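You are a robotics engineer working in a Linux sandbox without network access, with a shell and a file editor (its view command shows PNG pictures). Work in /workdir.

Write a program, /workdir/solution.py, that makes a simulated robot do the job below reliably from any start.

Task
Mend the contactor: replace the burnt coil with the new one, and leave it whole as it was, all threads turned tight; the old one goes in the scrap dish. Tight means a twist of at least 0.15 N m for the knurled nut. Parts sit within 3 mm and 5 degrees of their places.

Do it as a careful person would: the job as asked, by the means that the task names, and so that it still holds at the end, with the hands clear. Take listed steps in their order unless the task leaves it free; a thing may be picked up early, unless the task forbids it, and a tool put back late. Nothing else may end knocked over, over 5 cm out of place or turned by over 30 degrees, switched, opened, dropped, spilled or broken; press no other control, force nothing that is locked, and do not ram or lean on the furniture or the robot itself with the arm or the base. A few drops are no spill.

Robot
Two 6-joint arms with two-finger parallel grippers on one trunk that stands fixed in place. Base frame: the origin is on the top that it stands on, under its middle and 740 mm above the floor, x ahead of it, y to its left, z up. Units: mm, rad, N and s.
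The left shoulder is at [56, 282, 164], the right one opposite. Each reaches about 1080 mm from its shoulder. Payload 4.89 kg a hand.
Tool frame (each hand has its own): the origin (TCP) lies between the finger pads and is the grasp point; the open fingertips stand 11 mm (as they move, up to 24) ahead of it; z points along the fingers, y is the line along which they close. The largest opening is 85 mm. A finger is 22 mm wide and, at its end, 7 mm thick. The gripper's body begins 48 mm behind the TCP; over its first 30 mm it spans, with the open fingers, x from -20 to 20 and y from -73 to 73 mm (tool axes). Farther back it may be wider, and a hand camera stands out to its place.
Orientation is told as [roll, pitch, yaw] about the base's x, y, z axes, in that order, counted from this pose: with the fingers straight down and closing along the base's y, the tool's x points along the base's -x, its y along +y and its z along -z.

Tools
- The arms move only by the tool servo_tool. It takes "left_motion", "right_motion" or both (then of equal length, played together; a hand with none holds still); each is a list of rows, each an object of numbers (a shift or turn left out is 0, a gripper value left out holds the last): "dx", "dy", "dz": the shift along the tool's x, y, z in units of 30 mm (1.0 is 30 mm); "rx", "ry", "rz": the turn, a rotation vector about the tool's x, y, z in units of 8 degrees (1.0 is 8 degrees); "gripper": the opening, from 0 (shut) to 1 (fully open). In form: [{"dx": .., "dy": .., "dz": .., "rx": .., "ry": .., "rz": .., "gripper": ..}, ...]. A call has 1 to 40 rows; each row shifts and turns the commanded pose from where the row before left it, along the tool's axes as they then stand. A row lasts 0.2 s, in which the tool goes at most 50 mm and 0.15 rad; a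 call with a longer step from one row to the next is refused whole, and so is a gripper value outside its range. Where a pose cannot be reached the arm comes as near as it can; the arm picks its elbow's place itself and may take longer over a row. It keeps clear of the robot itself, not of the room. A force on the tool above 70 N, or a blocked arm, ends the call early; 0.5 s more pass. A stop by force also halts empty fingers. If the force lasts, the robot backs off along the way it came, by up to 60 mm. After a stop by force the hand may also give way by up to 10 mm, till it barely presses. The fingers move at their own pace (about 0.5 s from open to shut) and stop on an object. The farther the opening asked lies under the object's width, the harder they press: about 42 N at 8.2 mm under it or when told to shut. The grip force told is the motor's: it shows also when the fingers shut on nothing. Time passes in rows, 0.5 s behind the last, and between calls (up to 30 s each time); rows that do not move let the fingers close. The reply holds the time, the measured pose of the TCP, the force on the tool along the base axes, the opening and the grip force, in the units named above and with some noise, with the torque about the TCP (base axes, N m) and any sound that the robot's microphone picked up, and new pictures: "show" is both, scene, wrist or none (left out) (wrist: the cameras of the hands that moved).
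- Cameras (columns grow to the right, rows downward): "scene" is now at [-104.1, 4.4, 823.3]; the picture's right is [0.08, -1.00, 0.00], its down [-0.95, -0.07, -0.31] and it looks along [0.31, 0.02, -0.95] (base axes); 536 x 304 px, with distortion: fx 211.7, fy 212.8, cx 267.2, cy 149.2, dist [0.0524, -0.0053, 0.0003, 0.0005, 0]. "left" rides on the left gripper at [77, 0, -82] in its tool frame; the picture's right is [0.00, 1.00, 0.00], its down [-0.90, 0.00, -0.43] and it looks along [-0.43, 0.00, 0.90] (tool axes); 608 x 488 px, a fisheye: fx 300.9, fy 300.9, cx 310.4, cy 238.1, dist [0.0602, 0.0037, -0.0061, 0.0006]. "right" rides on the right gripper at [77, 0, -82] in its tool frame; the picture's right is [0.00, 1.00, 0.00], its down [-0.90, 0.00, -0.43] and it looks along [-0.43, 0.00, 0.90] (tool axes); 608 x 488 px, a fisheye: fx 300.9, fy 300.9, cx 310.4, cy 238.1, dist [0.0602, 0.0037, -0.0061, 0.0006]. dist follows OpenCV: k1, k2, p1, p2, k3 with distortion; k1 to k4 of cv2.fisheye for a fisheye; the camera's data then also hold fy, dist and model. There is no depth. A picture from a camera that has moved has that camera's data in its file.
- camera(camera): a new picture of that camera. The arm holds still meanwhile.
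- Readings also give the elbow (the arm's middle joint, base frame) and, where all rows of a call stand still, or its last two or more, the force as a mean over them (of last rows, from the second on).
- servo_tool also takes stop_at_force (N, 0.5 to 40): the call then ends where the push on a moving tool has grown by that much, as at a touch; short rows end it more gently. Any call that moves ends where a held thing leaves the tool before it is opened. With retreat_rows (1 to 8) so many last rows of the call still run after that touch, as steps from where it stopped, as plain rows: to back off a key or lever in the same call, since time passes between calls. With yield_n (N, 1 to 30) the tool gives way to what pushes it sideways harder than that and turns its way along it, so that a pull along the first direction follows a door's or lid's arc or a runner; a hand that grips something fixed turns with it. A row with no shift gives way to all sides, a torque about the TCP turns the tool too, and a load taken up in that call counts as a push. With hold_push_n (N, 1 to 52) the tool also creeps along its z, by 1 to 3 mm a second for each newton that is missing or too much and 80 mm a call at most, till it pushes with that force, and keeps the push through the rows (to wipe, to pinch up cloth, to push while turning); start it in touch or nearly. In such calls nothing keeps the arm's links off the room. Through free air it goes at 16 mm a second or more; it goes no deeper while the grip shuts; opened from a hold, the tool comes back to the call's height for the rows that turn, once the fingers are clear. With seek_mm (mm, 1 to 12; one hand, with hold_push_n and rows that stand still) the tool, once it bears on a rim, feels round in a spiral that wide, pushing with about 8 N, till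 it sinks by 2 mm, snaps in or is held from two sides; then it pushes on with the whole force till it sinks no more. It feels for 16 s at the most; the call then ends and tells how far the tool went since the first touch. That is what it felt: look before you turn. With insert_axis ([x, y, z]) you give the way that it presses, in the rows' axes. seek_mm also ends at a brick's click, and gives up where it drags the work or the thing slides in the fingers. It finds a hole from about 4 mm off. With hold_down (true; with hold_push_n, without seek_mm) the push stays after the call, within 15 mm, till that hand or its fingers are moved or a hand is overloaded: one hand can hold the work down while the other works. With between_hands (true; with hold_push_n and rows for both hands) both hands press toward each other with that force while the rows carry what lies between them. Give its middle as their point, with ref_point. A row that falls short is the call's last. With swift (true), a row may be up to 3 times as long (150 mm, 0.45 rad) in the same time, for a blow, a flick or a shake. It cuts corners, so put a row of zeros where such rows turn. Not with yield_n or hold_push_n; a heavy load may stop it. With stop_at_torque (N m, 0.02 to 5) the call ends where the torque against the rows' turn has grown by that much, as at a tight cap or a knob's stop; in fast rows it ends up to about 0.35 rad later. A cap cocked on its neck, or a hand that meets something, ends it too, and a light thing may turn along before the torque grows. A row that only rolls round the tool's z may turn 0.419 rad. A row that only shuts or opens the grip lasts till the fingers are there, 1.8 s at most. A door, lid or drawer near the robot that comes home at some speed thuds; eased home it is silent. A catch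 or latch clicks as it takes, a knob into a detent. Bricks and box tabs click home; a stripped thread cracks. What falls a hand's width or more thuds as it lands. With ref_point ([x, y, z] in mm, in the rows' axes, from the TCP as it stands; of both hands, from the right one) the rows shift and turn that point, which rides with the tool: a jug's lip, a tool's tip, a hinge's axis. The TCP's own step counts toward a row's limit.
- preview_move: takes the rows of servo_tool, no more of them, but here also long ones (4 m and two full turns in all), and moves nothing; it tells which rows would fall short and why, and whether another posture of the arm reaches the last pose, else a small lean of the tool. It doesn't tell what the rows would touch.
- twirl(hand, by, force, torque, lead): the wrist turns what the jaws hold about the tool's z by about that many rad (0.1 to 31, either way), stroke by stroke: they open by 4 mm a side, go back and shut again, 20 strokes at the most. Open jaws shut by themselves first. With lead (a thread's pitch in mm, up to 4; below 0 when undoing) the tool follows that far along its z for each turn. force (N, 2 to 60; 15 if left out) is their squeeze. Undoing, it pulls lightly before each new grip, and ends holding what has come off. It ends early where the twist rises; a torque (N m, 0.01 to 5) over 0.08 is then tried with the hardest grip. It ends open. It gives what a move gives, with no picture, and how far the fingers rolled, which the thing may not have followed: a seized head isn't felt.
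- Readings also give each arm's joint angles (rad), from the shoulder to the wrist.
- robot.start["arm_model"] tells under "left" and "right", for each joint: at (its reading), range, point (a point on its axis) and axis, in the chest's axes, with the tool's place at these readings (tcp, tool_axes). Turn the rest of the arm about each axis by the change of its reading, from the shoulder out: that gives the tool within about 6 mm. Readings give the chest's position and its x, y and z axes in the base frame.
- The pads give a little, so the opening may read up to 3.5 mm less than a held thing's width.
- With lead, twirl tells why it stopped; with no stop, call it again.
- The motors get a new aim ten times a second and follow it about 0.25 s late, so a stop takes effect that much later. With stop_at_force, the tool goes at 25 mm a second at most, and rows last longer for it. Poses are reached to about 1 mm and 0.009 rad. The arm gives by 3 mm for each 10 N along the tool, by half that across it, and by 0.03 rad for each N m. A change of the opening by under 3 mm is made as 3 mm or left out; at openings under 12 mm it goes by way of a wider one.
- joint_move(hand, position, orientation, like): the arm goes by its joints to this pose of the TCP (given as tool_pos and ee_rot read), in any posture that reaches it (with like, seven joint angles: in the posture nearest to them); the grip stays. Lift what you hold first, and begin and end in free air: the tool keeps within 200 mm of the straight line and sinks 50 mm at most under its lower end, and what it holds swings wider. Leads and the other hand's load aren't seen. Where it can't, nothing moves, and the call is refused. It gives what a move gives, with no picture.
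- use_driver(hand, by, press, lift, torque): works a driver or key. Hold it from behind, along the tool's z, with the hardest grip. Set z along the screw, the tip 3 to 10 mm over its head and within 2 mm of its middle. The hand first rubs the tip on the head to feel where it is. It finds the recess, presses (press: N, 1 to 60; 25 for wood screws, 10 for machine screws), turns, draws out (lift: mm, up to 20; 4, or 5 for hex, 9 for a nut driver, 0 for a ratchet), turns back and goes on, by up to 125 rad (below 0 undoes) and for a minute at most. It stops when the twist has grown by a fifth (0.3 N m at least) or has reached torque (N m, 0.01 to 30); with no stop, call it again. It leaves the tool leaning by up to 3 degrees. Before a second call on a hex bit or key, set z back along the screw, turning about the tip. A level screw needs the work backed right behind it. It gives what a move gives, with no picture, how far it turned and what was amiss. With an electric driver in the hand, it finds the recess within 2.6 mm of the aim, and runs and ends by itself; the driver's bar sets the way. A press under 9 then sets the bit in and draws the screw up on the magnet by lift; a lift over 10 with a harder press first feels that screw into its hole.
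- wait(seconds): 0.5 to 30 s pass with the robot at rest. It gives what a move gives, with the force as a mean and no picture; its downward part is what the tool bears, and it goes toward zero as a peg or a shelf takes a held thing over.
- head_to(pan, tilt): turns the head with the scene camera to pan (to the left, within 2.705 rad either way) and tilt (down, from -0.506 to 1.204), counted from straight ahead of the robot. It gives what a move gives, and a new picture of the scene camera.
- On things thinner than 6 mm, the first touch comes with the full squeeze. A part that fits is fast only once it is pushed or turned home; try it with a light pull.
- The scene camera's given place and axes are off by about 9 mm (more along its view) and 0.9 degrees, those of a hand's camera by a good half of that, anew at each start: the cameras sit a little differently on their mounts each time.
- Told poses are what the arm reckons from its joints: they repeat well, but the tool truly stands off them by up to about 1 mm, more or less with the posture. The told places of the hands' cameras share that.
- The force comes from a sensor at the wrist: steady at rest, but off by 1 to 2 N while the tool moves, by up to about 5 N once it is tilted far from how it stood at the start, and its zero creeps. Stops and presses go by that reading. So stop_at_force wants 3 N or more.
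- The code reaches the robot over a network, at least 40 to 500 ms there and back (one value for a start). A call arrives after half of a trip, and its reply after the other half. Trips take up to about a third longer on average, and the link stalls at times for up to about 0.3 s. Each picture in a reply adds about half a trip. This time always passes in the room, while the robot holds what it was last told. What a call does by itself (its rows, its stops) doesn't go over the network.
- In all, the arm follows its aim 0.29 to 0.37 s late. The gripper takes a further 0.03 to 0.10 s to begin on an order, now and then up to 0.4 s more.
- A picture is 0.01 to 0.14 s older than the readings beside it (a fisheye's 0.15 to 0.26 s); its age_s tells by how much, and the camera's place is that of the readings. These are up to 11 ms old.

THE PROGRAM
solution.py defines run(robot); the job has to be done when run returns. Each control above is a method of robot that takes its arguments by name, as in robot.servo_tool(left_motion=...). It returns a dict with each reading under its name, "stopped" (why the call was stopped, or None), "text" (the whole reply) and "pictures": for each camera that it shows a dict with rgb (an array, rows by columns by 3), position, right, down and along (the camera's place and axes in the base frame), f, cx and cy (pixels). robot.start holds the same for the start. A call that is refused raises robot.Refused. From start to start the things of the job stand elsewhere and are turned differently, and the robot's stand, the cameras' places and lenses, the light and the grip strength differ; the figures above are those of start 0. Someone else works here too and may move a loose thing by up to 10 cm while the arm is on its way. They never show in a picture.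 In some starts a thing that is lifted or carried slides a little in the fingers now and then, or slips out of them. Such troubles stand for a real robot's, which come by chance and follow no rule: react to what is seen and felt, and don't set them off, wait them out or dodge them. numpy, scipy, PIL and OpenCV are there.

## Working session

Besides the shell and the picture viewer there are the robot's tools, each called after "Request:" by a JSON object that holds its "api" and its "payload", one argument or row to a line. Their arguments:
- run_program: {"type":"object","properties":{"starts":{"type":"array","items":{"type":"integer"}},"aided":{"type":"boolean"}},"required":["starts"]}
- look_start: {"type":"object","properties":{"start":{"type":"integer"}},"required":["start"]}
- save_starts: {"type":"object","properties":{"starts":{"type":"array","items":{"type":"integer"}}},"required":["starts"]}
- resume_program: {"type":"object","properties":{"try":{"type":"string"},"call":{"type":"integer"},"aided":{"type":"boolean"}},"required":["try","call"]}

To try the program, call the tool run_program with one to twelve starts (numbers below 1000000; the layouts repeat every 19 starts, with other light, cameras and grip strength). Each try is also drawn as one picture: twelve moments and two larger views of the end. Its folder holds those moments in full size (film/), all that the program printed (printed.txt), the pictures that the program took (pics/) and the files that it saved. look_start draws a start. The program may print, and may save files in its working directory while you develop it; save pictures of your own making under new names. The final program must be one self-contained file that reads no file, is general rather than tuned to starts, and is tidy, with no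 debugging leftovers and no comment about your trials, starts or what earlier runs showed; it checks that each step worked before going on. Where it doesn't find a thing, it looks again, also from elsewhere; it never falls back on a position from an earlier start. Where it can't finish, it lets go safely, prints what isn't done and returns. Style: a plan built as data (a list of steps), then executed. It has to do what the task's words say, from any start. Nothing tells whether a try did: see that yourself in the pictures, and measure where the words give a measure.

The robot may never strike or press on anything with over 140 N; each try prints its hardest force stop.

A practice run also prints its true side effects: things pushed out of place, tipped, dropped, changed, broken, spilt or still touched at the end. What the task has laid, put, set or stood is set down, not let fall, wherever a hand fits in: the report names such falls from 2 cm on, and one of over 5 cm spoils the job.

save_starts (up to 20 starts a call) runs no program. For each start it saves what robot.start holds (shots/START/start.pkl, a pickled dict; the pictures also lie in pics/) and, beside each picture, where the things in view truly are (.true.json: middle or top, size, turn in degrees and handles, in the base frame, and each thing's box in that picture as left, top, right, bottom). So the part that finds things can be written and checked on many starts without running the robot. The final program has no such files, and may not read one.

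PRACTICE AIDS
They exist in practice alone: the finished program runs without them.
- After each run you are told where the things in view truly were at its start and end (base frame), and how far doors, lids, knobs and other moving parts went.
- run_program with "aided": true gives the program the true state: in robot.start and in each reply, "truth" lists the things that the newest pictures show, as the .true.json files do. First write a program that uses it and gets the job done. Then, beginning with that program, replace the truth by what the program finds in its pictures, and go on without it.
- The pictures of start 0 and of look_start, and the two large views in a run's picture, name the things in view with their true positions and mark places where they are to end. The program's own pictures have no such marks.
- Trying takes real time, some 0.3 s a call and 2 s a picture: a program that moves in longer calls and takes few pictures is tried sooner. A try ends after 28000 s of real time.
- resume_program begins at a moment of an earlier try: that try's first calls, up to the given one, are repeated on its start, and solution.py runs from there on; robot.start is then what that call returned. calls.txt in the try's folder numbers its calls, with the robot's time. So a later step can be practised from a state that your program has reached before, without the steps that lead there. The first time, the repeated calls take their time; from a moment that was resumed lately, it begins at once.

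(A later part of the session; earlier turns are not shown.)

```bash
cd /workdir && cat src/50_planner*
```

```text
# ---------------------------------------------------------------- planning

def best_first(options, gap_of, least, enough):
    """Of (merit, option) pairs, the options that leave a gap, the best first; wider gaps count up to enough."""
    waiting = []
    for merit, option in sorted(options, key=lambda pair: -pair[0]):
        while waiting and waiting[-1][0] >= merit + enough:
            yield waiting.pop()[1]
        gap = gap_of(option)
        if gap >= least:
            insort(waiting, (merit + min(gap, enough), option), key=lambda pair: pair[0])
    yield from (option for _, option in reversed(waiting))


def lowest(points, pitch):
    """The height of the lowest of these points of the tool frame, counted from the TCP."""
    return (points @ tool_axes([0, 0, 0, 0, pitch])[2]).min()


@dataclass
class Grasp:
    pose: np.ndarray
    opening: float
    width: float
    hold: np.ndarray
    swing: float = 0.0          # the change of pitch that stands the part up, or brings it nearer to that
    straight: bool = False      # whether the part can go into its seat in this grip


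class Planner:
    """Finds clear ways, viewpoints, grasps and free places."""
    HOVER = 36.0
    RISES = (0, 15, 30, 45, 60, 85, 120, 170, 240, -50, -100, -150)
    PITCHES = (0, 0.15, -0.15, 0.3, -0.3, 0.55, -0.55, 0.75, -0.75, 0.95, 1.1)

    def __init__(self, hand, idle, bench):
        self.hand, self.idle, self.bench = hand, idle, bench
        self.chance = np.random.default_rng(0)
        self.failed = []

    def obstacles(self, without=None):
        return self.bench.obstacles(without or self.hand.part) + [solid.grown(15) for solid in self.idle.shoulder()]

    def load(self):
        """Points round the held part, in the tool frame."""
        part = self.hand.part
        if not part:
            return ()
        points = np.vstack([part.model.hull, part.model.skin[0][:150]])
        return carry(self.hand.hold, points + part.doubt * unit(points - part.model.middle))

    def in_reach(self, *poses):
        """Whether the robot itself holds these poses, which lie near each other, to be in reach."""
        aim, first = self.hand.aim, poses[0]
        middle = np.array([300, 0, 350, np.clip(first[3], -3, 1.5), 0])
        lead = [np.r_[aim[:2], 350, aim[3:]], middle, raised(first, 120)]
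        return self.hand.reaches([*lead, first + [0, 0, 1, 0, 0], *poses], len(lead) + 1)

    def first_in_reach(self, options, poses_of, what):
        for _, option in zip(range(80), options):
            if self.in_reach(*poses_of(option)):
                return option
        raise Failure(f'there is no {what}')

    def detours(self, first, last):
        """Stops to try between two poses at one height, the plainest first."""
        yield []
        base = self.bench.base
        if self.hand.part:
            for side, end in product(SIGNS, (first, last)):
                yield [np.r_[carry(base.place, side * np.array([44, 72, 0]))[:2], end[2:]]]
        yield [np.r_[first[:3], last[3:]]]
        yield [np.r_[last[:3], first[3:]]]
        for count in (1, 2) * 8:
            stops = first + np.sort(self.chance.random((count, 5)), 0) * (last - first)
            stops[:, :2] += self.chance.normal(0, 70, (count, 2))
            stops[:, 4] *= self.chance.integers(2)
            yield list(stops)

    def way_to(self, goal, width):
        """The stops of the lowest clear way that leads up, across and down to a pose."""
        hand, obstacles, load = self.hand, self.obstacles() + [TABLE], self.load()
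        start, goal = hand.aim, np.asarray(goal, float)

        def gap(*stops):
            poses = np.vstack([stops[0]] + [between(a, b, 10, 0.1) for a, b in pairwise(stops)])
            return hand.clearance(poses, width, obstacles, load).min()
        ends = [min(gap(end), 4) - 1 for end in (start, goal)]
        for least, rise in product((6, 2) if hand.part else (12, 4), self.RISES):
            first, last = (np.r_[end[:2], max(start[2], goal[2]) + rise, end[3:]] for end in (start, goal))
            if min(gap(first), gap(last)) < least or gap(start, first) < ends[0] or gap(last, goal) < ends[1]:
                continue
            for detour in self.detours(first, last):
                way = [first, *detour, last, goal]
                way = [stop for before, stop in pairwise([start, *way]) if not np.allclose(before, stop)] or [goal]
                if gap(first, *detour, last) >= least and hand.reaches(way):
                    return way
        raise Failure(f'there is no clear way to {np.round(goal, 1)}')

    def visible(self, pose, thing):
        """The share of a thing that the camera should see from a pose."""
        eye = carry(tool_frame(pose), CAMERA_AT)
        ways = thing.middle + 0.45 * thing.model.radius * DIRECTIONS[:60:2] - eye
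        depth = cast(self.bench.scenery(thing) + CAMERA_STAND, eye, unit(ways))[0]
        return np.mean(depth > np.linalg.norm(ways, axis=1) - 8)

    def viewpoint(self, thing, others=(), distance=150.0):
        """A pose from which to look at a thing, from another side than from the other poses."""
        hand, obstacles, options = self.hand, self.obstacles() + [TABLE], []
        for yaw, pitch, more in product(np.arange(12) * PI / 6, (0, 0.35, -0.25), (0, 45, 100, 170)):
            axes = tool_axes([0, 0, 0, yaw, pitch])
            eye = thing.middle - (distance + thing.model.radius + more) * axes @ CAMERA_ALONG
            pose = hand.wound(np.r_[eye - axes @ CAMERA_AT, yaw, pitch])
            novelty = min([np.linalg.norm((tool_axes(other) - axes) @ CAMERA_ALONG) for other in others] + [0.7])
            options.append((80 * self.visible(pose, thing) + 70 * novelty - 0.15 * more - 10 * abs(pitch)
                            - 2 * abs(pose[3] - hand.aim[3]), pose))
        return self.first_in_reach(
            best_first(options, lambda pose: hand.clearance(pose, FULL_OPEN, obstacles)[0], 13, 15),
            lambda pose: [pose], f'place from which to see the {thing.name}')

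    def closing_lines(self, part):
        """Lines along which the fingers may close: (merit, line, the part's axis along it or None)."""
        axes = part.place[:3, :3]
        around = [np.array([np.cos(angle), np.sin(angle), 0]) for angle in np.arange(12) * PI / 6]
        if part.model.round and abs(axes[2, 2]) > 0.98:
            return [(0, line, 1) for line in around]
        own = [(unit(np.cross(axes[:, 2], UP)), 1)] if part.model.round else zip(axes.T, range(3))
        return [(2 * (axis == 1) - 20 * abs(line[2]), sign * line, axis) for line, axis in own for sign in SIGNS
                if abs(line[2]) < 0.72] + [(-30, line, None) for line in around]

    def swings(self, part, place, yaw, axis):
        """Changes of pitch after a grasp, as (merit, swing): they stand the part up or lay it on its side."""
        if axis not in (0, 1):
            return [(0, 0.0)]
        up = turn(-yaw) @ place[:3, 2]
        upright = -np.arctan2(up[0], up[2])
        swings = [(50, upright * (abs(upright) > 0.03)), (0, 0.0)]
        for merit, side in ((32, 1.1), (28, 1.3), (24, 1.55), (20, 1.7)) if part.model.round else ((30, PI / 2),):
            swings += [(merit, wrap(upright + sign * side)) for sign in SIGNS if abs(upright) > side + 0.4]
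        return swings

    def grasp_options(self, part):
        """All ways to take a part, as (merit, grasp)."""
        model, options = part.model, []
        overlaps = (12, 9, 7, 5, 3.5) if model.round else (24, 16, 10, 6)
        for merit, line, axis in self.closing_lines(part):
            yaw, level = np.arctan2(-line[0], line[1]), unit(line * [1, 1, 0])
            pinch = carry(part.place, part.pinch * UP if axis == 1 else model.middle)
            aligned = frame(pinch, Rotation.align_vectors([level], [line])[0].as_matrix()) @ frame(-pinch) @ part.place
            width, spread = np.ptp(carry(aligned, model.hull) @ level), (part.points - pinch) @ level
            pinch = pinch + (spread.min() + spread.max()) / 2 * level
            swings, tip = self.swings(part, aligned, yaw, axis), fingertip(width)
            for spare in (16, 9):
                opening = min(np.ptp(spread) + spare, FULL_OPEN)
                if opening < np.ptp(spread) + 4:
                    continue
                if axis == 1 and tilt_of(part.place) < 0.06:
                    backward = not model.round and line @ part.place[:3, 1] < 0
                    pose = self.hand.wound(np.r_[part.place[:3, 3] + part.grip * UP, yaw, 0])
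                    hold = np.linalg.inv(tool_frame(pose)) @ part.place
                    options.append((110 - 15 * backward + 0.2 * spare - abs(pose[3]),
                                    Grasp(pose, opening, width, hold, straight=True)))
                for pitch in self.PITCHES:
                    axes = tool_axes([0, 0, 0, yaw, pitch])
                    wound = self.hand.wound(np.r_[pinch, yaw, pitch])[3]
                    face = part.face * (abs(axes[:, 2] @ aligned[:3, 2]) if model.round else 1)
                    for overlap, aside in product(overlaps, (0, 6, -6) if pitch else (0,)):
                        pose = np.r_[pinch - axes @ [aside, 0, tip + face - overlap], wound, pitch]
                        hold = np.linalg.inv(frame(pose[:3], axes)) @ aligned
                        worth = merit + 0.2 * spare + 0.6 * overlap - 0.3 * abs(aside) - 0.5 * abs(wound)
                        options += [(worth + gain - 4 * (pitch ** 2 + (pitch + swing) ** 2),
                                     Grasp(pose, opening, width, hold, swing))
                                    for gain, swing in swings if -0.83 < pitch + swing < 1.17]
        return options

    def grasp(self, part, place, stand_up=True):
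        """The best way to take a part at a place; grasps that have failed before come last."""
        hand, obstacles, part = self.hand, self.obstacles(part), replace(part, place=place)
        around = obstacles + [solid for solid in part.model.at(part.place) if solid.half.min() > 0.5]

        def gap_of(grasp):
            shut, pitch = gripper_points(round(grasp.width)), grasp.pose[4]
            if grasp.pose[2] + lowest(shut, pitch) < 1.5:
                return -1
            swung = tool_frame([0, 0, 0, 0, pitch + grasp.swing]) @ grasp.hold
            fall = carry(swung, part.model.hull)[:, 2].min() - lowest(shut, pitch + grasp.swing)
            if grasp.swing and fall > (6 if tilt_of(swung) > 0.5 else 0):
                return -1
            gap = min(hand.clearance(grasp.pose, grasp.opening, around)[0], 9 - fall)
            if gap > 0:
                above = [raised(grasp.pose, by) for by in (10, 22, 35, 50, 70)]
                gap = min(gap, hand.clearance(above, grasp.opening, around).min(),
                          hand.clearance(grasp.pose, grasp.width, obstacles)[0])
            return gap

        def tries(grasp):
            return sum(np.linalg.norm((grasp.pose - pose) * [1, 1, 1, 40, 40]) < 8 for pose in self.failed)
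        options = [(merit - 35 * tries(grasp), grasp) for merit, grasp in self.grasp_options(part)
                   if stand_up or abs(grasp.swing) < 0.5]
        return self.first_in_reach(best_first(options, gap_of, 1.5, 9), lambda grasp: [grasp.pose],
                                   f'room for the fingers round the {part.name}')

    def push_way(self, part):
        """Two poses between which the shut fingers ease a part out of a place where they cannot take it."""
        hand, obstacles, options = self.hand, self.obstacles(part) + [TABLE], []
        points = carry(part.place, part.model.skin[0])
        for yaw, depth in product(np.arange(12) * PI / 6, (20, 13, 7)):
            ahead, tips = turn(yaw)[:, 0], points[:, 2].max() - depth
            top = points[points[:, 2] > tips]
            beyond = gaps(obstacles[:-1], (part.middle + 70 * ahead) * [1, 1, 0], 60.0)
            for back, side in product((20, 35, 50), (0, PI)):
                start = top.mean(0) + (((top - top.mean(0)) @ ahead).min() - back) * ahead
                start = hand.wound(np.r_[start[:2], tips + fingertip(0), yaw + side, 0])
                options.append((beyond + depth - 0.2 * back, (start, start + np.r_[(back + 30) * ahead, 0, 0])))

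        def gap_of(way):
            return min(hand.clearance(between(*way, 8, 1), 0, obstacles).min(),
                       hand.clearance(way[0], 0, [part.bulk(part.place)])[0])
        return self.first_in_reach(best_first(options, gap_of, 2.5, 6), lambda way: way,
                                   f'room for the fingers at the {part.name}')

    def leads_on(self, part, place):
        """Whether a part at this place could be taken in the straight grip, or else be stood up."""
        try:
            grasp = self.grasp(part, place)
        except Failure:
            return False
        return grasp.straight or grasp.swing != 0

    def free_spot(self, part, hold, pitch, near):
        """A pose of the tool that sets a part down on the mat, where it can be taken up again."""
        hand, bench, model = self.hand, self.bench, part.model
        lying = tool_frame([0, 0, 0, 0, pitch]) @ hold
        points, upright = carry(lying, model.hull), tilt_of(lying) < 0.25
        foot = np.r_[carry(lying, model.middle)[:2], points[:, 2].min()]
        radius = np.hypot(*(points - foot)[:, :2].T).max()
        obstacles = self.obstacles(part) + [other.bulk(tool_frame(other.spot) @ other.straight_hold)
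                                            for other in bench.parts.values() if other.spot is not None]
        spots = square_of_points(near, 320, 16 if upright else 32, 0)
        patch = (radius + 12) * DIRECTIONS[::3] * [1, 1, 0]
        room = gaps(obstacles, spots + 3 * UP, 150.0) - radius
        usable = (room > 16) & bench.mat.covers(spots[:, None] + patch).all(1)
        aligned = 0.0 if model.round or not upright else yaw_of(bench.base.place) - yaw_of(lying)
        merits = np.minimum(room, 55) - 0.15 * np.linalg.norm((spots - near)[:, :2], axis=1)
        options = [(merit - (12 if upright else 1) * abs(angle),
                    np.r_[spot - turn(aligned + angle) @ foot, aligned + angle, pitch])
                   for merit, spot in zip(merits[usable], spots[usable]) for angle in np.arange(-3, 5) * PI / 4]

        def gap_of(pose):
            pose = hand.wound(pose)
            return hand.clearance([pose, raised(pose, 60)], min(2 * radius + 6, FULL_OPEN), obstacles).min()
        poses = [hand.wound(pose) for pose in islice(best_first(options, gap_of, 7, 28), 60)]
        useful = (pose for pose in poses if all(self.leads_on(part, settled(tool_frame(pose) @ hold, 0))
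                                                for settled in (model.rested, model.laid)))
        return self.first_in_reach(chain(useful, poses), lambda pose: [pose], f'free place for the {part.name}')

    def dish_spot(self):
        """A pose of the tool that sets the held part down in the middle of the dish."""
        hand, dish, options = self.hand, self.bench.dish, []
        for yaw, pitch in product(np.arange(12) * PI / 6, [hand.aim[4], 0.3, -0.3, 0.55, -0.55]):
            place = tool_frame([0, 0, 0, yaw + hand.aim[3], pitch]) @ hand.hold
            foot = np.r_[carry(place, hand.part.model.middle)[:2], carry(place, hand.part.model.hull)[:, 2].min()]
            pose = hand.wound(np.r_[dish.place[:3, 3] + Bench.DISH_FLOOR * UP - foot, yaw + hand.aim[3], pitch])
            options.append((-abs(pose[3] - hand.aim[3]) - 80 * abs(pitch - hand.aim[4]), pose))
        obstacles = self.obstacles()
        return self.first_in_reach(
            best_first(options, lambda pose: hand.clearance([raised(pose, 12), raised(pose, 50)], hand.width + 12,
                                                            obstacles).min(), 4, 15),
            lambda pose: [pose], 'way into the dish')

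    def stroke_range(self, pose):
        """The yaws between which the hand can turn freely at a nut."""
        hand = self.hand
        poses = np.tile(pose, (60, 1))
        poses[:, 3] = hand.posture(pose)['heading'][0] + np.linspace(-WRIST_TURN, WRIST_TURN, 60)
        others = [solid for solid in self.obstacles() if np.hypot(*(solid.place[:2, 3] - pose[:2])) > 45]
        for least in (12, 22):
            runs, count = ndimage.label(hand.clearance(poses, 38, others) > least)
            free = poses[runs == 1 + np.argmax(np.bincount(runs)[1:])] if count else []
            if len(free) > 8 and self.in_reach(free[0], free[-1]):
                return free[0, 3], free[-1, 3]
        raise Failure('there is no room to turn the nut')
```

```bash
cd /workdir && cat src/60_job*
```

```text
# ---------------------------------------------------------------- the job

SURVEY_POSES = [(260, 150, 350, 0, 0.2), (260, -40, 350, 0, 0.2), (280, -220, 370, 0, 0.2), (330, 260, 380, 0, 0),
                (240, 40, 380, -1.6, 0), (240, 40, 380, 1.4, 0)]
CALIBRATION_POSES = [(0, -35, 150, 0, 0), (0, 35, 150, 0, 0), (0, 0, 135, 1.3, 0), (10, 0, 190, 0, 0.35),
                     (0, 0, 135, -1.3, 0), (0, 0, 135, -2.6, 0), (0, 0, 130, 0, 0)]
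BENCH_MIDDLE = np.array([250.0, 0.0])
NUDGES = [(0, 0), (0, 0), (0.9, 0), (-0.9, 0), (0, 0.9), (0, -0.9), (1.7, 0), (-1.7, 0)]
THREAD_PITCH = 0.8
SEATING_TORQUE = 0.25
TIGHTENING_TORQUE = 0.4
ATTEMPTS = 10


class Job:
    def __init__(self, robot):
        self.robot = robot
        self.hand, self.idle, self.bench = Hand(robot, 'left'), Hand(robot, 'right'), Bench()
        self.planner = Planner(self.hand, self.idle, self.bench)
        self.mount = np.zeros(6)
        self.overviews = []

    # ---- moving and looking

    def travel(self, goal, width=None):
        hand = self.hand
        hand.follow(self.planner.way_to(goal, max(hand.width, width or 0)), width=width)

    def venture(self, action, *arguments):
        """Does something that the job can do without; returns None if it fails."""
        try:
            return action(*arguments)
        except (Failure, self.robot.Refused):
            self.hand.reset()
            return None

    def look(self):
        hand = self.hand
        if hand.part:
            hand.part.place = hand.place @ hand.hold
        robot_solids = [solid.at(hand.place) for solid in gripper_solids(hand.width)]
        return View(self.robot.camera(camera=hand.side)['pictures'][hand.side], self.mount,
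                    robot_solids + CAMERA_STAND + hand.shoulder() + self.idle.shoulder())

    def look_from(self, pose):
        self.travel(pose, FULL_OPEN)
        view = self.look()
        self.bench.mat.add(view)
        return view

    def spot_on_mat(self, thing, **options):
        """Looks over the bench, from more and more places, till a thing that stands upright is seen."""
        for count in range(max(len(self.overviews), 2), len(SURVEY_POSES) + 1):
            self.overviews += [self.look_from(pose) for pose in SURVEY_POSES[len(self.overviews):count]]
            best = self.bench.scan(thing, self.overviews, BENCH_MIDDLE, 350, **options)[0]
            if best.colours * count > 0.4 and best.edges > 0.06:
                thing.place, thing.doubt = best.place, 0.0
                return
        self.overviews = []
        raise Failure(f'the {thing.name} is not to be seen')

    def examine(self, part, place, last):
        """Looks from three sides at the place where a part may lie; tells whether it is there."""
        part.place, part.doubt, poses, views = place, max(part.model.radius - 15, 20), [], []
        for _ in range(3):
            poses.append(self.planner.viewpoint(part, poses))
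            views.append(self.look_from(poses[-1]))
        return self.bench.examine(part, views, last)

    def candidates(self, part, pose):
        """Looks round from a pose, or from above a part's last place; returns the places where it may lie."""
        view = self.look_from(self.planner.viewpoint(part, distance=300.0) if pose is None else pose)
        below = view.eye - view.place[:3, 2] * view.eye[2] / view.place[2, 2]
        places = np.array([sighting.place for sighting in self.bench.scan(part, [view], below, 260, np.eye(3))
                           if sighting.colours > 0 and sighting.score > 0.4]).reshape(-1, 4, 4)
        return list(places[apart(places, NUT, 70, 2)])

    def find(self, part):
        """Searches for a part whose place is not known: round where it was last, then everywhere."""
        if not part.doubt:
            return
        last = part.model.laid(part.place, 0)
        for number, pose in enumerate([None, *SURVEY_POSES]):
            part.place, part.doubt = last, np.inf
            places = (self.venture(self.candidates, part, pose) or []) + [self.bench.seat(part)] * (number == 1)
            if any(self.venture(self.examine, part, place, last) for place in places):
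                return
        part.place, part.doubt = last, np.inf
        raise Failure(f'the {part.name} is not to be seen')

    # ---- handling

    def rise(self, part):
        """Goes straight up till the fingertips are clear of a part."""
        hand = self.hand
        tips = hand.aim[2] + lowest(gripper_points(round(hand.width)), hand.aim[4])
        hand.follow([raised(hand.aim, max(part.points[:, 2].max() + 20 - tips, 5))], step=20)

    def ease_out(self, part):
        """Pushes a part gently out of a place where the fingers cannot get round it."""
        hand = self.hand
        start, end = self.planner.push_way(part)
        self.travel(raised(start, 40), 0)
        self.travel(start)
        part.doubt = np.inf
        hand.play(hand.rows_to(end, 4), stop_at_force=6)
        hand.reset()
        hand.feel_to(hand.aim[2] + 50, force=25, step=10)

    def take(self, part, stand_up=True):
        """Takes a part where it is seen to lie, and returns the grasp."""
        hand, bench, planner = self.hand, self.bench, self.planner
        for _ in range(6):
            examined = bool(part.doubt)
            self.find(part)
            grasp, planned = self.venture(planner.grasp, part, part.place, stand_up), part.place
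            if not grasp:
                self.ease_out(part)
                continue
            tips = grasp.pose[2] + lowest(gripper_points(round(grasp.opening)), grasp.pose[4])
            above = raised(grasp.pose, part.points[:, 2].max() + 18 - tips)
            self.travel(above, grasp.opening)
            if planner.visible(above, part) > 0.7:
                bench.locate(part, [self.look()])
            elif not examined:
                part.doubt = np.inf
            if not part.doubt and shift_between(part.model, planned, part.place) < 3:
                break
        else:
            raise Failure(f'the {part.name} does not stay in sight')
        turned = 0 if part.model.round else yaw_of(part.place @ np.linalg.inv(planned))
        pose = grasp.pose + np.r_[(part.middle - carry(planned, part.model.middle))[:2], 0, turned, 0]
        hand.settle(raised(pose, above[2] - pose[2] - 10))
        planner.failed.append(grasp.pose)
        if hand.lower(pose[2], pose[2], step=8) > 3:
            raise Failure(f'the fingers met something at the {part.name}')
        hand.grip(0)
        if abs(hand.width - grasp.width + 0.5) > 3.5 if grasp.straight else hand.width < 10:
            raise Failure(f'the fingers did not close on the {part.name}')
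        hand.part, part.doubt = part, 0.0 if grasp.straight else 8.0
        hand.hold = np.linalg.inv(hand.place) @ part.place if grasp.straight else grasp.hold
        hand.hold[1, 3] *= not grasp.straight
        self.lift()
        planner.failed.pop()
        return grasp

    def check_hold(self):
        """Checks that the part is still in the fingers, and how; returns how far it has slid."""
        hand = self.hand
        part, before = hand.part, hand.hold
        if hand.width < 8:
            raise Failure(f'the {part.name} has slipped out')
        if part.doubt:
            return 0.0
        if not self.bench.measure_held(part, self.look(), hand.place[:3, :3]):
            part.doubt = 15.0
            return part.doubt
        hand.hold = np.linalg.inv(hand.place) @ part.place
        return shift_between(part.model, before, hand.hold)

    def height_for(self, floor, pitch):
        """The height of the TCP at which the held part stands on a floor."""
        return floor - lowest(carry(self.hand.hold, self.hand.part.model.hull), pitch)

    def lift(self):
        """Draws the held part straight up till it is clear of what it stood on or in."""
        hand, part = self.hand, self.hand.part
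        part.place = hand.place @ hand.hold
        clear = Planner.HOVER if not self.bench.on_contactor(part) else 112 if part.doubt else part.entry + 10
        for _ in range(3):
            start, height = hand.aim[2], self.height_for(clear, hand.aim[4])
            if start > height - 2:
                return
            if hand.feel_to(height, force=25, step=10):
                hand.lower(start, start)
                self.release()
                raise Failure(f'the {part.name} is caught')
            self.check_hold()

    def carry(self, goal_of, firmly=False):
        """Carries the held part to a pose that depends on how it is held, and watches it on the way."""
        hand = self.hand
        for _ in range(4):
            if firmly and not self.held_firmly():
                raise Failure(f'the {hand.part.name} has slid in the fingers')
            way = self.planner.way_to(goal_of(), hand.width)
            stops = [stop for start, end in pairwise([hand.aim, *way]) for stop in between(start, end, 160, 9)]
            for stop in stops:
                hand.follow([stop], step=25)
                if self.check_hold() > 2:
                    break
            else:
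                return
        raise Failure(f'the {hand.part.name} keeps sliding in the fingers')

    def held_firmly(self):
        """Whether the held part is known to hang straight and deep enough to be fitted."""
        hand, part = self.hand, self.hand.part
        offset = np.linalg.inv(part.straight_hold) @ hand.hold
        return (not part.doubt and part.slides[0] < -offset[2, 3] < part.slides[1] and tilt_of(offset) < 0.06
                and (part.model.round or abs(wrap(yaw_of(offset), PI)) < 0.1))

    def release(self):
        hand = self.hand
        part, hand.part = hand.part, None
        part.place = hand.place @ hand.hold
        hand.grip(hand.width + 12)
        self.rise(part)
        return part

    def hover(self, pose):
        """Carries the held part to just above the place where this pose sets it down."""
        part = self.hand.part
        self.carry(lambda: np.r_[pose[:2], self.height_for(Planner.HOVER + part.doubt, pose[4]), pose[3:]])

    def set_down(self, pose, floor=0.0):
        """Sets the held part down by touch, lets go of it and looks at how it lies."""
        hand, part, pitch = self.hand, self.hand.part, pose[4]
        self.hover(pose)
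        expected = self.height_for(floor, pitch)
        tips_down = floor + 1.5 - lowest(gripper_points(round(hand.width)), pitch)
        early = hand.lower(expected, max(expected - 5 - 3 * part.doubt, tips_down), step=3)
        if early > 6 and not part.doubt and self.check_hold() < 4:
            self.bench.mat.block(pose[:2], 50)
            raise Failure(f'something lies where the {part.name} was to go')
        self.release()
        part.place = part.model.rested(part.place, floor)
        if part.doubt or not self.bench.locate(part, [self.look()]):
            part.doubt = np.inf

    def put_aside(self, swing=0.0):
        """Sets the held part down on a free place, turned by a swing of the hand."""
        hand, part = self.hand, self.hand.part
        spot, part.spot = part.spot, None
        if spot is None or part.doubt:
            spot = self.planner.free_spot(part, hand.hold, hand.aim[4] + swing, hand.aim[:3])
        self.set_down(spot)

    def pose_for(self, place):
        """The pose of the tool that brings the held part to a place."""
        hand = self.hand
        yaw = yaw_of(place) - (0 if hand.part.model.round else yaw_of(frame([0, 0, 0], TOOL_DOWN) @ hand.hold))
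        pose = hand.wound(np.r_[place[:3, 3], yaw, 0])
        pose[:3] -= tool_axes(pose) @ hand.hold[:3, 3]
        return pose

    def insert(self, part):
        """Lowers the held part into its seat by touch; where it lands on a rim, it aims anew."""
        hand, bench = self.hand, self.bench
        seat = bench.seat(part)
        sunk = Bench.THREAD * part.model.round
        for nudge in NUDGES:
            def goal(foot):
                return self.pose_for(seat @ frame([*nudge, foot - part.seat[2]]))
            self.carry(lambda: goal(part.entry + 9), firmly=True)
            hand.settle(goal(part.entry + 3))
            expected = goal(part.seat[2] + sunk)[2]
            if hand.lower(expected, expected - 4, force=5, step=3) < 2.5:
                break
            self.check_hold()
            if not part.doubt and part.place[2, 3] < part.seat[2] + sunk + 2:
                break
            self.lift()
        else:
            raise Failure(f'the {part.name} does not go in')
        self.release()
        part.place = seat @ frame(sunk * UP)
        bench.locate(part, [self.look()])

    def straddle(self, nut, end):
        """Brings the open fingers round a nut on its stud; returns the yaws between which they can turn."""
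        hand = self.hand
        stroke = self.planner.stroke_range(np.r_[nut.place[:3, 3] + nut.grip * UP, 0, 0])
        self.travel(np.r_[nut.place[:3, 3] + (nut.grip + 28) * UP, stroke[end], 0], 38)
        if not self.bench.locate(nut, [self.look()]) or not self.bench.seated(nut):
            raise Failure(f'the {nut.name} is not on its stud')
        pose = np.r_[nut.place[:3, 3] + nut.grip * UP, stroke[end], 0]
        hand.settle(raised(pose, 16))
        if hand.lower(pose[2], pose[2], step=8) > 3:
            raise Failure(f'the fingers met something at the {nut.name}')
        return stroke

    def spin(self, rise, low, high):
        """Turns a nut by strokes so that it rises or sinks by so much; ends gripping it."""
        hand, total = self.hand, rise / THREAD_PITCH * 2 * PI
        count = int(np.ceil(abs(total) / (high - low)))
        limit = {'stop_at_torque': SEATING_TORQUE} if rise < 0 else {}
        for _ in range(count):
            begin = (low + high - total / count) / 2
            rows = [{'gripper': 34 / FULL_OPEN}, *hand.rows_to(np.r_[hand.aim[:3], begin, 0]), {}, {'gripper': 0.0},
                    *hand.rows_to(raised(hand.aim, rise / count)),
                    *hand.rows_to(np.r_[hand.aim[:3], begin + total / count, 0]), {}]
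            if hand.play(rows, **limit) or hand.width < 18:
                raise Failure('the nut does not turn freely in the fingers')

    def twirl(self, start, by, torque):
        """Turns the nut between the open fingers on by an angle; tells whether the twist rose to the torque."""
        hand = self.hand
        hand.grip(34)
        hand.follow([start])
        hand.reply = self.robot.twirl(hand=hand.side, by=by, force=15, torque=torque, lead=THREAD_PITCH)
        stopped = hand.reply['stopped']
        hand.reset()
        if stopped and 'torque asked for' not in stopped:
            raise Failure(stopped)
        return bool(stopped)

    def tighten(self, start):
        """Runs a nut down and turns it tight, with a margin since the knurl makes the felt twist uneven."""
        for _ in range(6):
            down = self.twirl(start, 12.0, SEATING_TORQUE)
            start = raised(start, min(self.hand.aim[2] - start[2], 0))
            if down:
                break
        else:
            return False
        for _ in range(3):
            self.twirl(start, 1.5, TIGHTENING_TORQUE)
        return self.twirl(start, 1.0, SEATING_TORQUE)

    def recover(self, part):
        """Gets the hand empty and clear after something has gone wrong."""
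        hand = self.hand
        hand.reset()
        if hand.part:
            hand.part.mishap = True
        if hand.part and hand.width > 8:
            self.check_hold()
            self.lift()
            self.put_aside()
            return
        if hand.part:
            hand.part.place, hand.part = hand.place @ hand.hold, None
        if 8 < hand.width and hand.reading('finger_force') > 10:
            hand.grip(hand.width + 12)
        if part:
            part.doubt = np.inf
        if hand.aim[2] < 220:
            hand.feel_to(hand.aim[2] + 30, force=25, step=10)

    # ---- the steps

    def clear_view(self, _):
        """Raises both hands and takes the idle one out of the way."""
        idle = self.idle
        for hand in (idle, self.hand):
            hand.follow([np.r_[hand.aim[:2], 390, 0, 0]])
        idle.follow([np.r_[idle.hub[:2] + [350, -330 * idle.inward], 390, 0, 0]])
        self.hand.follow([SURVEY_POSES[0]])
        self.hand.reset()

    def calibrate(self, _):
        """Finds the contactor, and measures it and the camera's mount together from several sides."""
        bench, base = self.bench, self.bench.base
        self.mount[:] = 0
        built_in = [part for name, part in bench.parts.items() if name != 'new coil']
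        for thing in (base, *built_in):
            thing.doubt = np.inf
        self.spot_on_mat(bench.leaflet, turns=np.arange(-3, 4) * 0.12)
        self.spot_on_mat(base, model=WHOLE)
        poses = CALIBRATION_POSES + np.r_[base.place[:2, 3], 0, 0, 0]
        views = [view for pose in poses if (view := self.venture(self.look_from, pose))]
        for reaches in ((24, 16, 10, 6, 3), (3, 2, 2)):
            place, found = fit_edges(views, WHOLE, base.place, [10, 10, 0, 0, 0, 0.1], [], None, reaches, self.mount)
            base.place = mark_in_front(views, WHOLE, place, [])
        if len(views) < 4 or found < base.crisp:
            raise Failure('the contactor is not seen clearly')
        for part in built_in:
            part.place, part.doubt = bench.seat(part), 0.0

    def survey(self, _):
        """Finds the other things, and keeps places free for the parts that come off."""
        bench = self.bench
        self.spot_on_mat(bench.leaflet, turns=np.arange(-3, 4) * 0.12)
        self.spot_on_mat(bench.dish)
        self.spot_on_mat(bench.parts['new coil'])
        for part in (bench.parts[name] for name in ('cover', 'armature', 'near nut', 'far nut')):
            part.spot = None
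            part.spot = self.planner.free_spot(part, part.straight_hold, 0.0, part.middle)

    def unscrew(self, nut):
        hand, bench = self.hand, self.bench
        self.find(nut)
        if bench.seated(nut):
            stroke = self.straddle(nut, 0)
            left = max(nut.seat[2] + Bench.THREAD - nut.place[2, 3], 0)
            for rise in (left + 0.3, 0.5, 0.7, 1.5):
                self.spin(rise, *stroke)
                gripping = hand.aim
                if not hand.feel_to(gripping[2] + 5, step=1.5):
                    break
                hand.follow([gripping])
            else:
                raise Failure(f'the {nut.name} does not come off')
            hand.part, hand.hold = nut, nut.straight_hold
            self.lift()
            self.put_aside()
        self.remove(nut)

    def remove(self, part):
        for _ in range(4):
            self.find(part)
            if not self.bench.on_contactor(part):
                part.mishap = False
                return
            self.put_aside(self.take(part).swing)
        raise Failure(f'the {part.name} is still on the contactor')

    def scrap(self, part):
        bench, dish = self.bench, self.bench.dish
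        if dish.doubt:
            self.overviews = []
            self.spot_on_mat(dish)
        self.find(part)
        if bench.in_dish(part) and not part.mishap:
            return
        part.mishap = False
        self.take(part, stand_up=False)
        self.hover(self.planner.dish_spot())
        if not bench.relocate(dish, [self.look()]):
            raise Failure('the dish is not where it was')
        self.set_down(self.planner.dish_spot(), Bench.DISH_FLOOR)
        self.find(part)
        if not bench.in_dish(part):
            raise Failure(f'the {part.name} is not in the dish')

    def check_scrap(self, part):
        view = self.look_from(self.planner.viewpoint(part))
        self.bench.relocate(self.bench.dish, [view])
        self.bench.locate(part, [view])
        self.scrap(part)

    def fit(self, part):
        """Puts a part in its seat; after a mishap it first makes sure of the part beneath."""
        if part.mishap:
            self.remove(part)
            if part.covers:
                self.bench.parts[part.covers].doubt = np.inf
                self.fit(self.bench.parts[part.covers])
        for _ in range(10):
            self.find(part)
            if self.bench.seated(part):
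                return
            grasp = self.take(part)
            if self.held_firmly():
                self.insert(part)
            else:
                self.put_aside(grasp.swing)
        raise Failure(f'the {part.name} is not in its seat')

    def screw_on(self, nut):
        hand, bench = self.hand, self.bench
        self.find(nut)
        loose = not bench.seated(nut)
        self.fit(nut)
        low, high = self.straddle(nut, 1)
        if loose:
            self.spin(-np.clip(nut.place[2, 3] - nut.seat[2] - 0.9, 0, Bench.THREAD - 0.9), low, high)
        tight = self.tighten(np.r_[hand.aim[:3], min(high, (low + high) / 2 + 1.6), 0])
        self.rise(nut)
        if not bench.locate(nut, [self.look()]) or not tight:
            raise Failure(f'the {nut.name} is not tight')
        if nut.place[2, 3] > nut.seat[2] + 1.5:
            self.unscrew(nut)
            raise Failure(f'the {nut.name} jams before it is down')

    def withdraw(self, _):
        """Takes the hand up and away from the work."""
        self.travel(raised(self.hand.aim, max(250 - self.hand.aim[2], 0)))

    # ---- running the plan

    def do(self, step):
        """Does a step; whenever it goes wrong, it gets the hand clear and begins the step anew."""
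        part = self.bench.parts.get(step.part)
        for attempt in range(ATTEMPTS):
            try:
                if attempt:
                    self.recover(part)
                return step.action(self, part)
            except (Failure, self.robot.Refused) as failure:
                trouble = failure
        raise Failure(str(trouble))

    def let_go(self, _):
        """Lowers what the hand still holds till it touches, wherever that is, and opens the fingers."""
        hand = self.hand
        if hand.part:
            hand.reset()
            hand.feel_to(self.height_for(0, hand.aim[4]))
            self.release()

    def give_up(self):
        """Sets down what the hand holds and takes the hand away."""
        for action in (self.recover, self.let_go, self.withdraw):
            self.venture(action, None)


@dataclass
class Step:
    action: callable
    part: str
    words: str


PLAN = [
    Step(Job.clear_view, None, 'raise the hands'),
    Step(Job.calibrate, None, 'find the contactor'),
    Step(Job.survey, None, 'find the dish and the new coil'),
    Step(Job.unscrew, 'near nut', 'take the near nut off'),
    Step(Job.unscrew, 'far nut', 'take the far nut off'),
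    Step(Job.remove, 'cover', 'take the cover off'),
    Step(Job.remove, 'armature', 'take the armature out'),
    Step(Job.scrap, 'burnt coil', 'put the burnt coil in the dish'),
    Step(Job.fit, 'new coil', 'put the new coil in'),
    Step(Job.fit, 'armature', 'put the armature back'),
    Step(Job.fit, 'cover', 'put the cover back'),
    Step(Job.screw_on, 'near nut', 'screw the near nut tight'),
    Step(Job.screw_on, 'far nut', 'screw the far nut tight'),
    Step(Job.screw_on, 'near nut', 'go over the near nut again, now that the cover is drawn down'),
    Step(Job.screw_on, 'far nut', 'go over the far nut again'),
    Step(Job.check_scrap, 'burnt coil', 'check that the burnt coil lies in the dish'),
    Step(Job.withdraw, None, 'take the hand away'),
]


def run(robot):
    job = Job(robot)
    for number, step in enumerate(PLAN):
        try:
            job.do(step)
        except Exception as trouble:
            print(f'Stopped: {trouble}. Not done: {"; ".join(left.words for left in PLAN[number:])}.')
            job.give_up()
            return
    print('The contactor is mended.')
```

```bash
cd /workdir && cat src/00_head.py src/30_arm.py
```

```text
"""Mend the contactor: take it apart, swap the burnt coil for the new one and build it up again.

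Units are mm, rad and N. A pose of the tool is [x, y, z, yaw, pitch] in the base frame. A part's
frame has its origin in the middle of its foot and its y axis along the line on which it is gripped.
"""
import re
from bisect import insort
from dataclasses import dataclass, replace
from functools import cache, cached_property
from itertools import chain, islice, pairwise, product

import cv2
import numpy as np
from scipy import ndimage
from scipy.spatial import ConvexHull
from scipy.spatial.transform import Rotation

PI = np.pi
UP = np.array([0.0, 0.0, 1.0])
TOOL_DOWN = np.diag([-1.0, 1.0, -1.0])
HALF_ROUND = np.diag([-1.0, -1.0, 1.0, 1.0])
CAMERA_AT = np.array([77.0, 0.0, -82.0])
CAMERA_ALONG = np.array([-0.43, 0.0, 0.903])
FULL_OPEN = 85.0
WRIST_TURN = 2.95


class Failure(Exception):
    """Something has not gone as planned."""


# ---------------------------------------------------------------- geometry

def turn(yaw):
    c, s = np.cos(yaw), np.sin(yaw)
    return np.array([[c, -s, 0], [s, c, 0], [0, 0, 1.0]])


def wrap(angle, period=2 * PI):
    return (angle + period / 2) % period - period / 2


def tool_axes(poses):
    poses = np.asarray(poses, float)
    return Rotation.from_euler('ZY', poses[..., 3:5]).as_matrix() @ TOOL_DOWN


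def frame(position, axes=np.eye(3)):
    out = np.eye(4)
    out[:3, :3], out[:3, 3] = axes, position
    return out


def tool_frame(pose):
    return frame(pose[:3], tool_axes(pose))


def carry(place, points):
    return np.asarray(points, float) @ place[:3, :3].T + place[:3, 3]


def yaw_of(place):
    return np.arctan2(place[1, 0], place[0, 0])


def tilt_of(place):
    return np.arccos(np.clip(place[2, 2], -1, 1))


def raised(pose, by):
    return np.asarray(pose, float) + [0, 0, by, 0, 0]


def between(start, end, shift, swing):
    """Poses from start (left out) to end, at most shift and swing apart."""
    step = np.asarray(end, float) - start
    count = int(np.ceil(max(np.linalg.norm(step[:3]) / shift, np.hypot(*step[3:]) / swing, 1)))
    return start + step * np.arange(1, count + 1)[:, None] / count


def grid_points(xs, ys, zs):
    return np.array(list(product(xs, ys, zs)), float)


def unit(vectors):
    return vectors / (np.linalg.norm(vectors, axis=-1, keepdims=True) + 1e-9)

# ---------------------------------------------------------------- the arm

def rod_distance(points, start, end):
    """For each pose, how far its points are from the line between its start and end."""
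    points, along = points - start[:, None], (end - start)[:, None]
    share = np.clip((points * along).sum(-1) / (along ** 2).sum(-1), 0, 1)
    return np.linalg.norm(points - share[..., None] * along, axis=-1)


def rows_between(start, end, shift, swing):
    """The rows of servo_tool that lead straight from one pose to another."""
    rows = []
    for before, after in pairwise([start, *between(start, end, shift, swing)]):
        axes = tool_axes(before)
        change = np.r_[axes.T @ (after - before)[:3] / 30,
                       Rotation.from_matrix(axes.T @ tool_axes(after)).as_rotvec() / np.radians(8)]
        rows.append({key: float(value) for key, value in zip(('dx', 'dy', 'dz', 'rx', 'ry', 'rz'), change)
                     if abs(value) > 1e-9})
    return rows


class Hand:
    """One arm with its gripper: keeps track of the commanded pose and moves in straight lines."""

    def __init__(self, robot, side):
        self.robot, self.side = robot, side
        self.inward = -1 if side == 'left' else 1
        model = robot.start['arm_model'][side]
        joints = np.array(model['point'])
        self.hub = np.r_[joints[0, :2], robot.start['chest position'][2]]
        self.length = np.sqrt(np.linalg.norm(joints[5] - model['tcp']) ** 2 - 100 ** 2)
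        self.offset = abs((joints[5] - joints[0]) @ model['axis'][1])
        self.part = self.hold = None
        self.reply = robot.start
        self.aim = self.pose

    def reading(self, name):
        return np.array(self.reply[f'{self.side}_{name}'], float)

    @property
    def width(self):
        return float(self.reading('width'))

    @property
    def place(self):
        axes = Rotation.from_euler('xyz', self.reading('ee_rot')).as_matrix() @ TOOL_DOWN
        return frame(self.reading('tool_pos'), axes)

    @property
    def pose(self):
        angles, (_, pitch, yaw) = self.reading('joint angles'), self.reading('ee_rot')
        wound = self.inward * (angles[0] - angles[6])
        return np.r_[self.reading('tool_pos'), wound + wrap(yaw - wound), pitch]

    def posture(self, poses):
        """The arm at these poses: its joints' places, its heading, and its slack to the limits."""
        poses = np.atleast_2d(poses)
        along = tool_axes(poses)[:, :, 2]
        wrist = poses[:, :3] - self.length * along
        out = (wrist - self.hub)[:, :2]
        radius = np.maximum(np.hypot(*out.T), self.offset + 1)
        heading = np.arctan2(out[:, 1], out[:, 0]) - self.inward * np.arcsin(self.offset / radius)
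        ahead = np.c_[np.cos(heading), np.sin(heading), 0 * heading]
        across = self.inward * np.cross(UP, ahead)
        bend = wrist - 100 * self.inward * unit(np.cross(along, across))
        reach = np.c_[((bend - self.hub) * ahead).sum(1), bend[:, 2] - self.hub[2]]
        span = np.hypot(*reach.T)
        lift = np.arctan2(reach[:, 1], reach[:, 0]) + np.arccos(
            np.clip((425 ** 2 + span ** 2 - 392 ** 2) / (2 * 425 * span), -1, 1))
        elbow = self.hub + 425 * (np.cos(lift)[:, None] * ahead + np.sin(lift)[:, None] * UP)
        slack = np.minimum.reduce([(span - 152) * 3, 790 - span, (2.9 - lift) * 200,
                                   (WRIST_TURN - np.abs(poses[:, 3] - heading)) * 1000 + 30])
        return dict(across=across, elbow=elbow, bend=bend, wrist=wrist, heading=heading, slack=slack)

    def shoulder(self):
        """The arm's foot, shoulder and upper arm as they stand."""
        arm = self.posture(self.aim)
        across, elbow = arm['across'][0], arm['elbow'][0]
        return [drum('any', self.hub[:2], 78, (0, 230)),
                bar(self.hub, self.hub + 150 * across, (64, 64), UP, round=True, beyond=60),
                bar(self.hub + 138 * across, elbow + 138 * across, (58, 58), across, round=True, beyond=60)]

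    def clearance(self, poses, width, obstacles, load=()):
        """For each pose, the least gap between the arm (with a load) and itself or an obstacle."""
        poses = np.atleast_2d(poses)
        arm = self.posture(poses)
        across, elbow, bend, wrist = (arm[name] for name in ('across', 'elbow', 'bend', 'wrist'))
        skin = np.vstack([gripper_points(round(width)), np.reshape(load, (-1, 3))])
        skin = poses[:, None, :3] + skin @ tool_axes(poses).transpose(0, 2, 1)
        end, hub = bend - self.offset * across, self.hub + 0 * across
        forearm = np.stack([end + share * (elbow - end) for share in (0, 0.2, 0.4, 0.6)]
                           + [end - 15 * across, bend - 65 * across, bend, (bend + wrist) / 2, wrist], 1)
        own = np.minimum.reduce([rod_distance(skin[:, ::3], hub * [1, 1, 0], hub) - 84,
                                 rod_distance(skin[:, ::3], hub, hub + 160 * across) - 72,
                                 rod_distance(skin[:, ::3], hub + 138 * across, elbow + 138 * across) - 60])
        return np.minimum.reduce([arm['slack'], own.min(1), gaps(obstacles, skin).min(1),
                                  gaps(obstacles, forearm, 80.0).min(1) - 48])

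    def wound(self, pose):
        """The same pose with its yaw brought into the wrist's range."""
        pose = np.array(pose, float)
        heading = self.posture(pose)['heading'][0]
        pose[3] = heading + wrap(pose[3] - heading)
        return pose

    def reaches(self, stops, leading=0):
        """Asks the robot whether the arm can pass through these poses; so many leading ones do not count."""
        legs = [rows_between(start, end, 200, 0.8) for start, end in pairwise([self.aim, *stops])]
        try:
            text = self.robot.preview_move(**{f'{self.side}_motion': sum(legs, [])})['text']
        except self.robot.Refused:
            return False
        short = re.findall(r'\d+', ''.join(re.findall(r'fall short: ([^(]*)', text)))
        return all(int(row) <= sum(map(len, legs[:leading])) for row in short)

    def rows_to(self, pose, step=45.0):
        """Rows that lead straight from the commanded pose to this one, which they make the commanded one."""
        start, self.aim = self.aim, np.asarray(pose, float)
        rolls = np.allclose(np.delete(self.aim - start, 3), 0) and abs(start[4]) < 1e-9
        return rows_between(start, self.aim, step, 0.41 if rolls and not self.part else 0.14)

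    def play(self, rows, **options):
        """Runs the rows; returns why they were stopped, or None."""
        for first in range(0, len(rows), 40):
            self.reply = self.robot.servo_tool(**{f'{self.side}_motion': rows[first:first + 40]}, **options)
            stopped = self.reply['stopped']
            if stopped and 'left the tool' in stopped:
                raise Failure(stopped)
            if stopped:
                return stopped
        return None

    def follow(self, poses, step=45.0, width=None):
        """Moves through free air along these poses and checks that the tool has arrived."""
        rows = [row for pose in poses for row in self.rows_to(pose, step) + [{}]]
        if width is not None:
            rows[0]['gripper'] = float(width / FULL_OPEN)
        stopped = self.play(rows + [{}])
        miss = self.pose - self.aim
        if stopped or np.linalg.norm(miss[:3]) > 5 or np.abs(miss[3:]).max() > 0.06:
            raise Failure(f'the arm did not get to {np.round(self.aim, 1)} ({stopped})')

    def reset(self):
        """Makes the commanded pose known again after a call that changed it by itself."""
        self.aim = self.pose
        self.aim[4] *= abs(self.aim[4]) > 0.05
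        try:
            self.reply = self.robot.joint_move(hand=self.side, position=self.aim[:3].tolist(),
                                               orientation=[0, float(self.aim[4]), float(wrap(self.aim[3]))],
                                               like=self.reading('joint angles').tolist())
        except self.robot.Refused:
            pass

    def settle(self, pose):
        """Comes to a pose exactly, in short steps from above that each take out the last one's error."""
        for height, trust in ((4.0, 0.0), (2.0, 0.6), (0.0, 0.3)):
            goal = raised(pose, height)
            self.follow([goal], step=20)
            self.aim = goal + trust * (self.pose - goal) * [1, 1, 1, 0, 0]

    def feel_to(self, height, force=4.0, step=4.0):
        """Moves straight up or down to a height and stops at a touch; tells whether there was one."""
        if not self.play(self.rows_to(raised(self.aim, height - self.aim[2]), step), stop_at_force=force):
            return False
        self.aim = raised(self.aim, self.pose[2] - height)
        return True

    def lower(self, expected, lowest, force=4.0, step=4.0):
        """Goes down till it touches something; a touch well above the expected height is felt for twice."""
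        last = np.inf
        while self.feel_to(lowest, force, step) and expected + 3 < self.pose[2] < last - 2:
            last = self.pose[2]
        return self.pose[2] - expected

    def grip(self, width):
        self.play([{'gripper': float(min(width / FULL_OPEN, 1))}])
```

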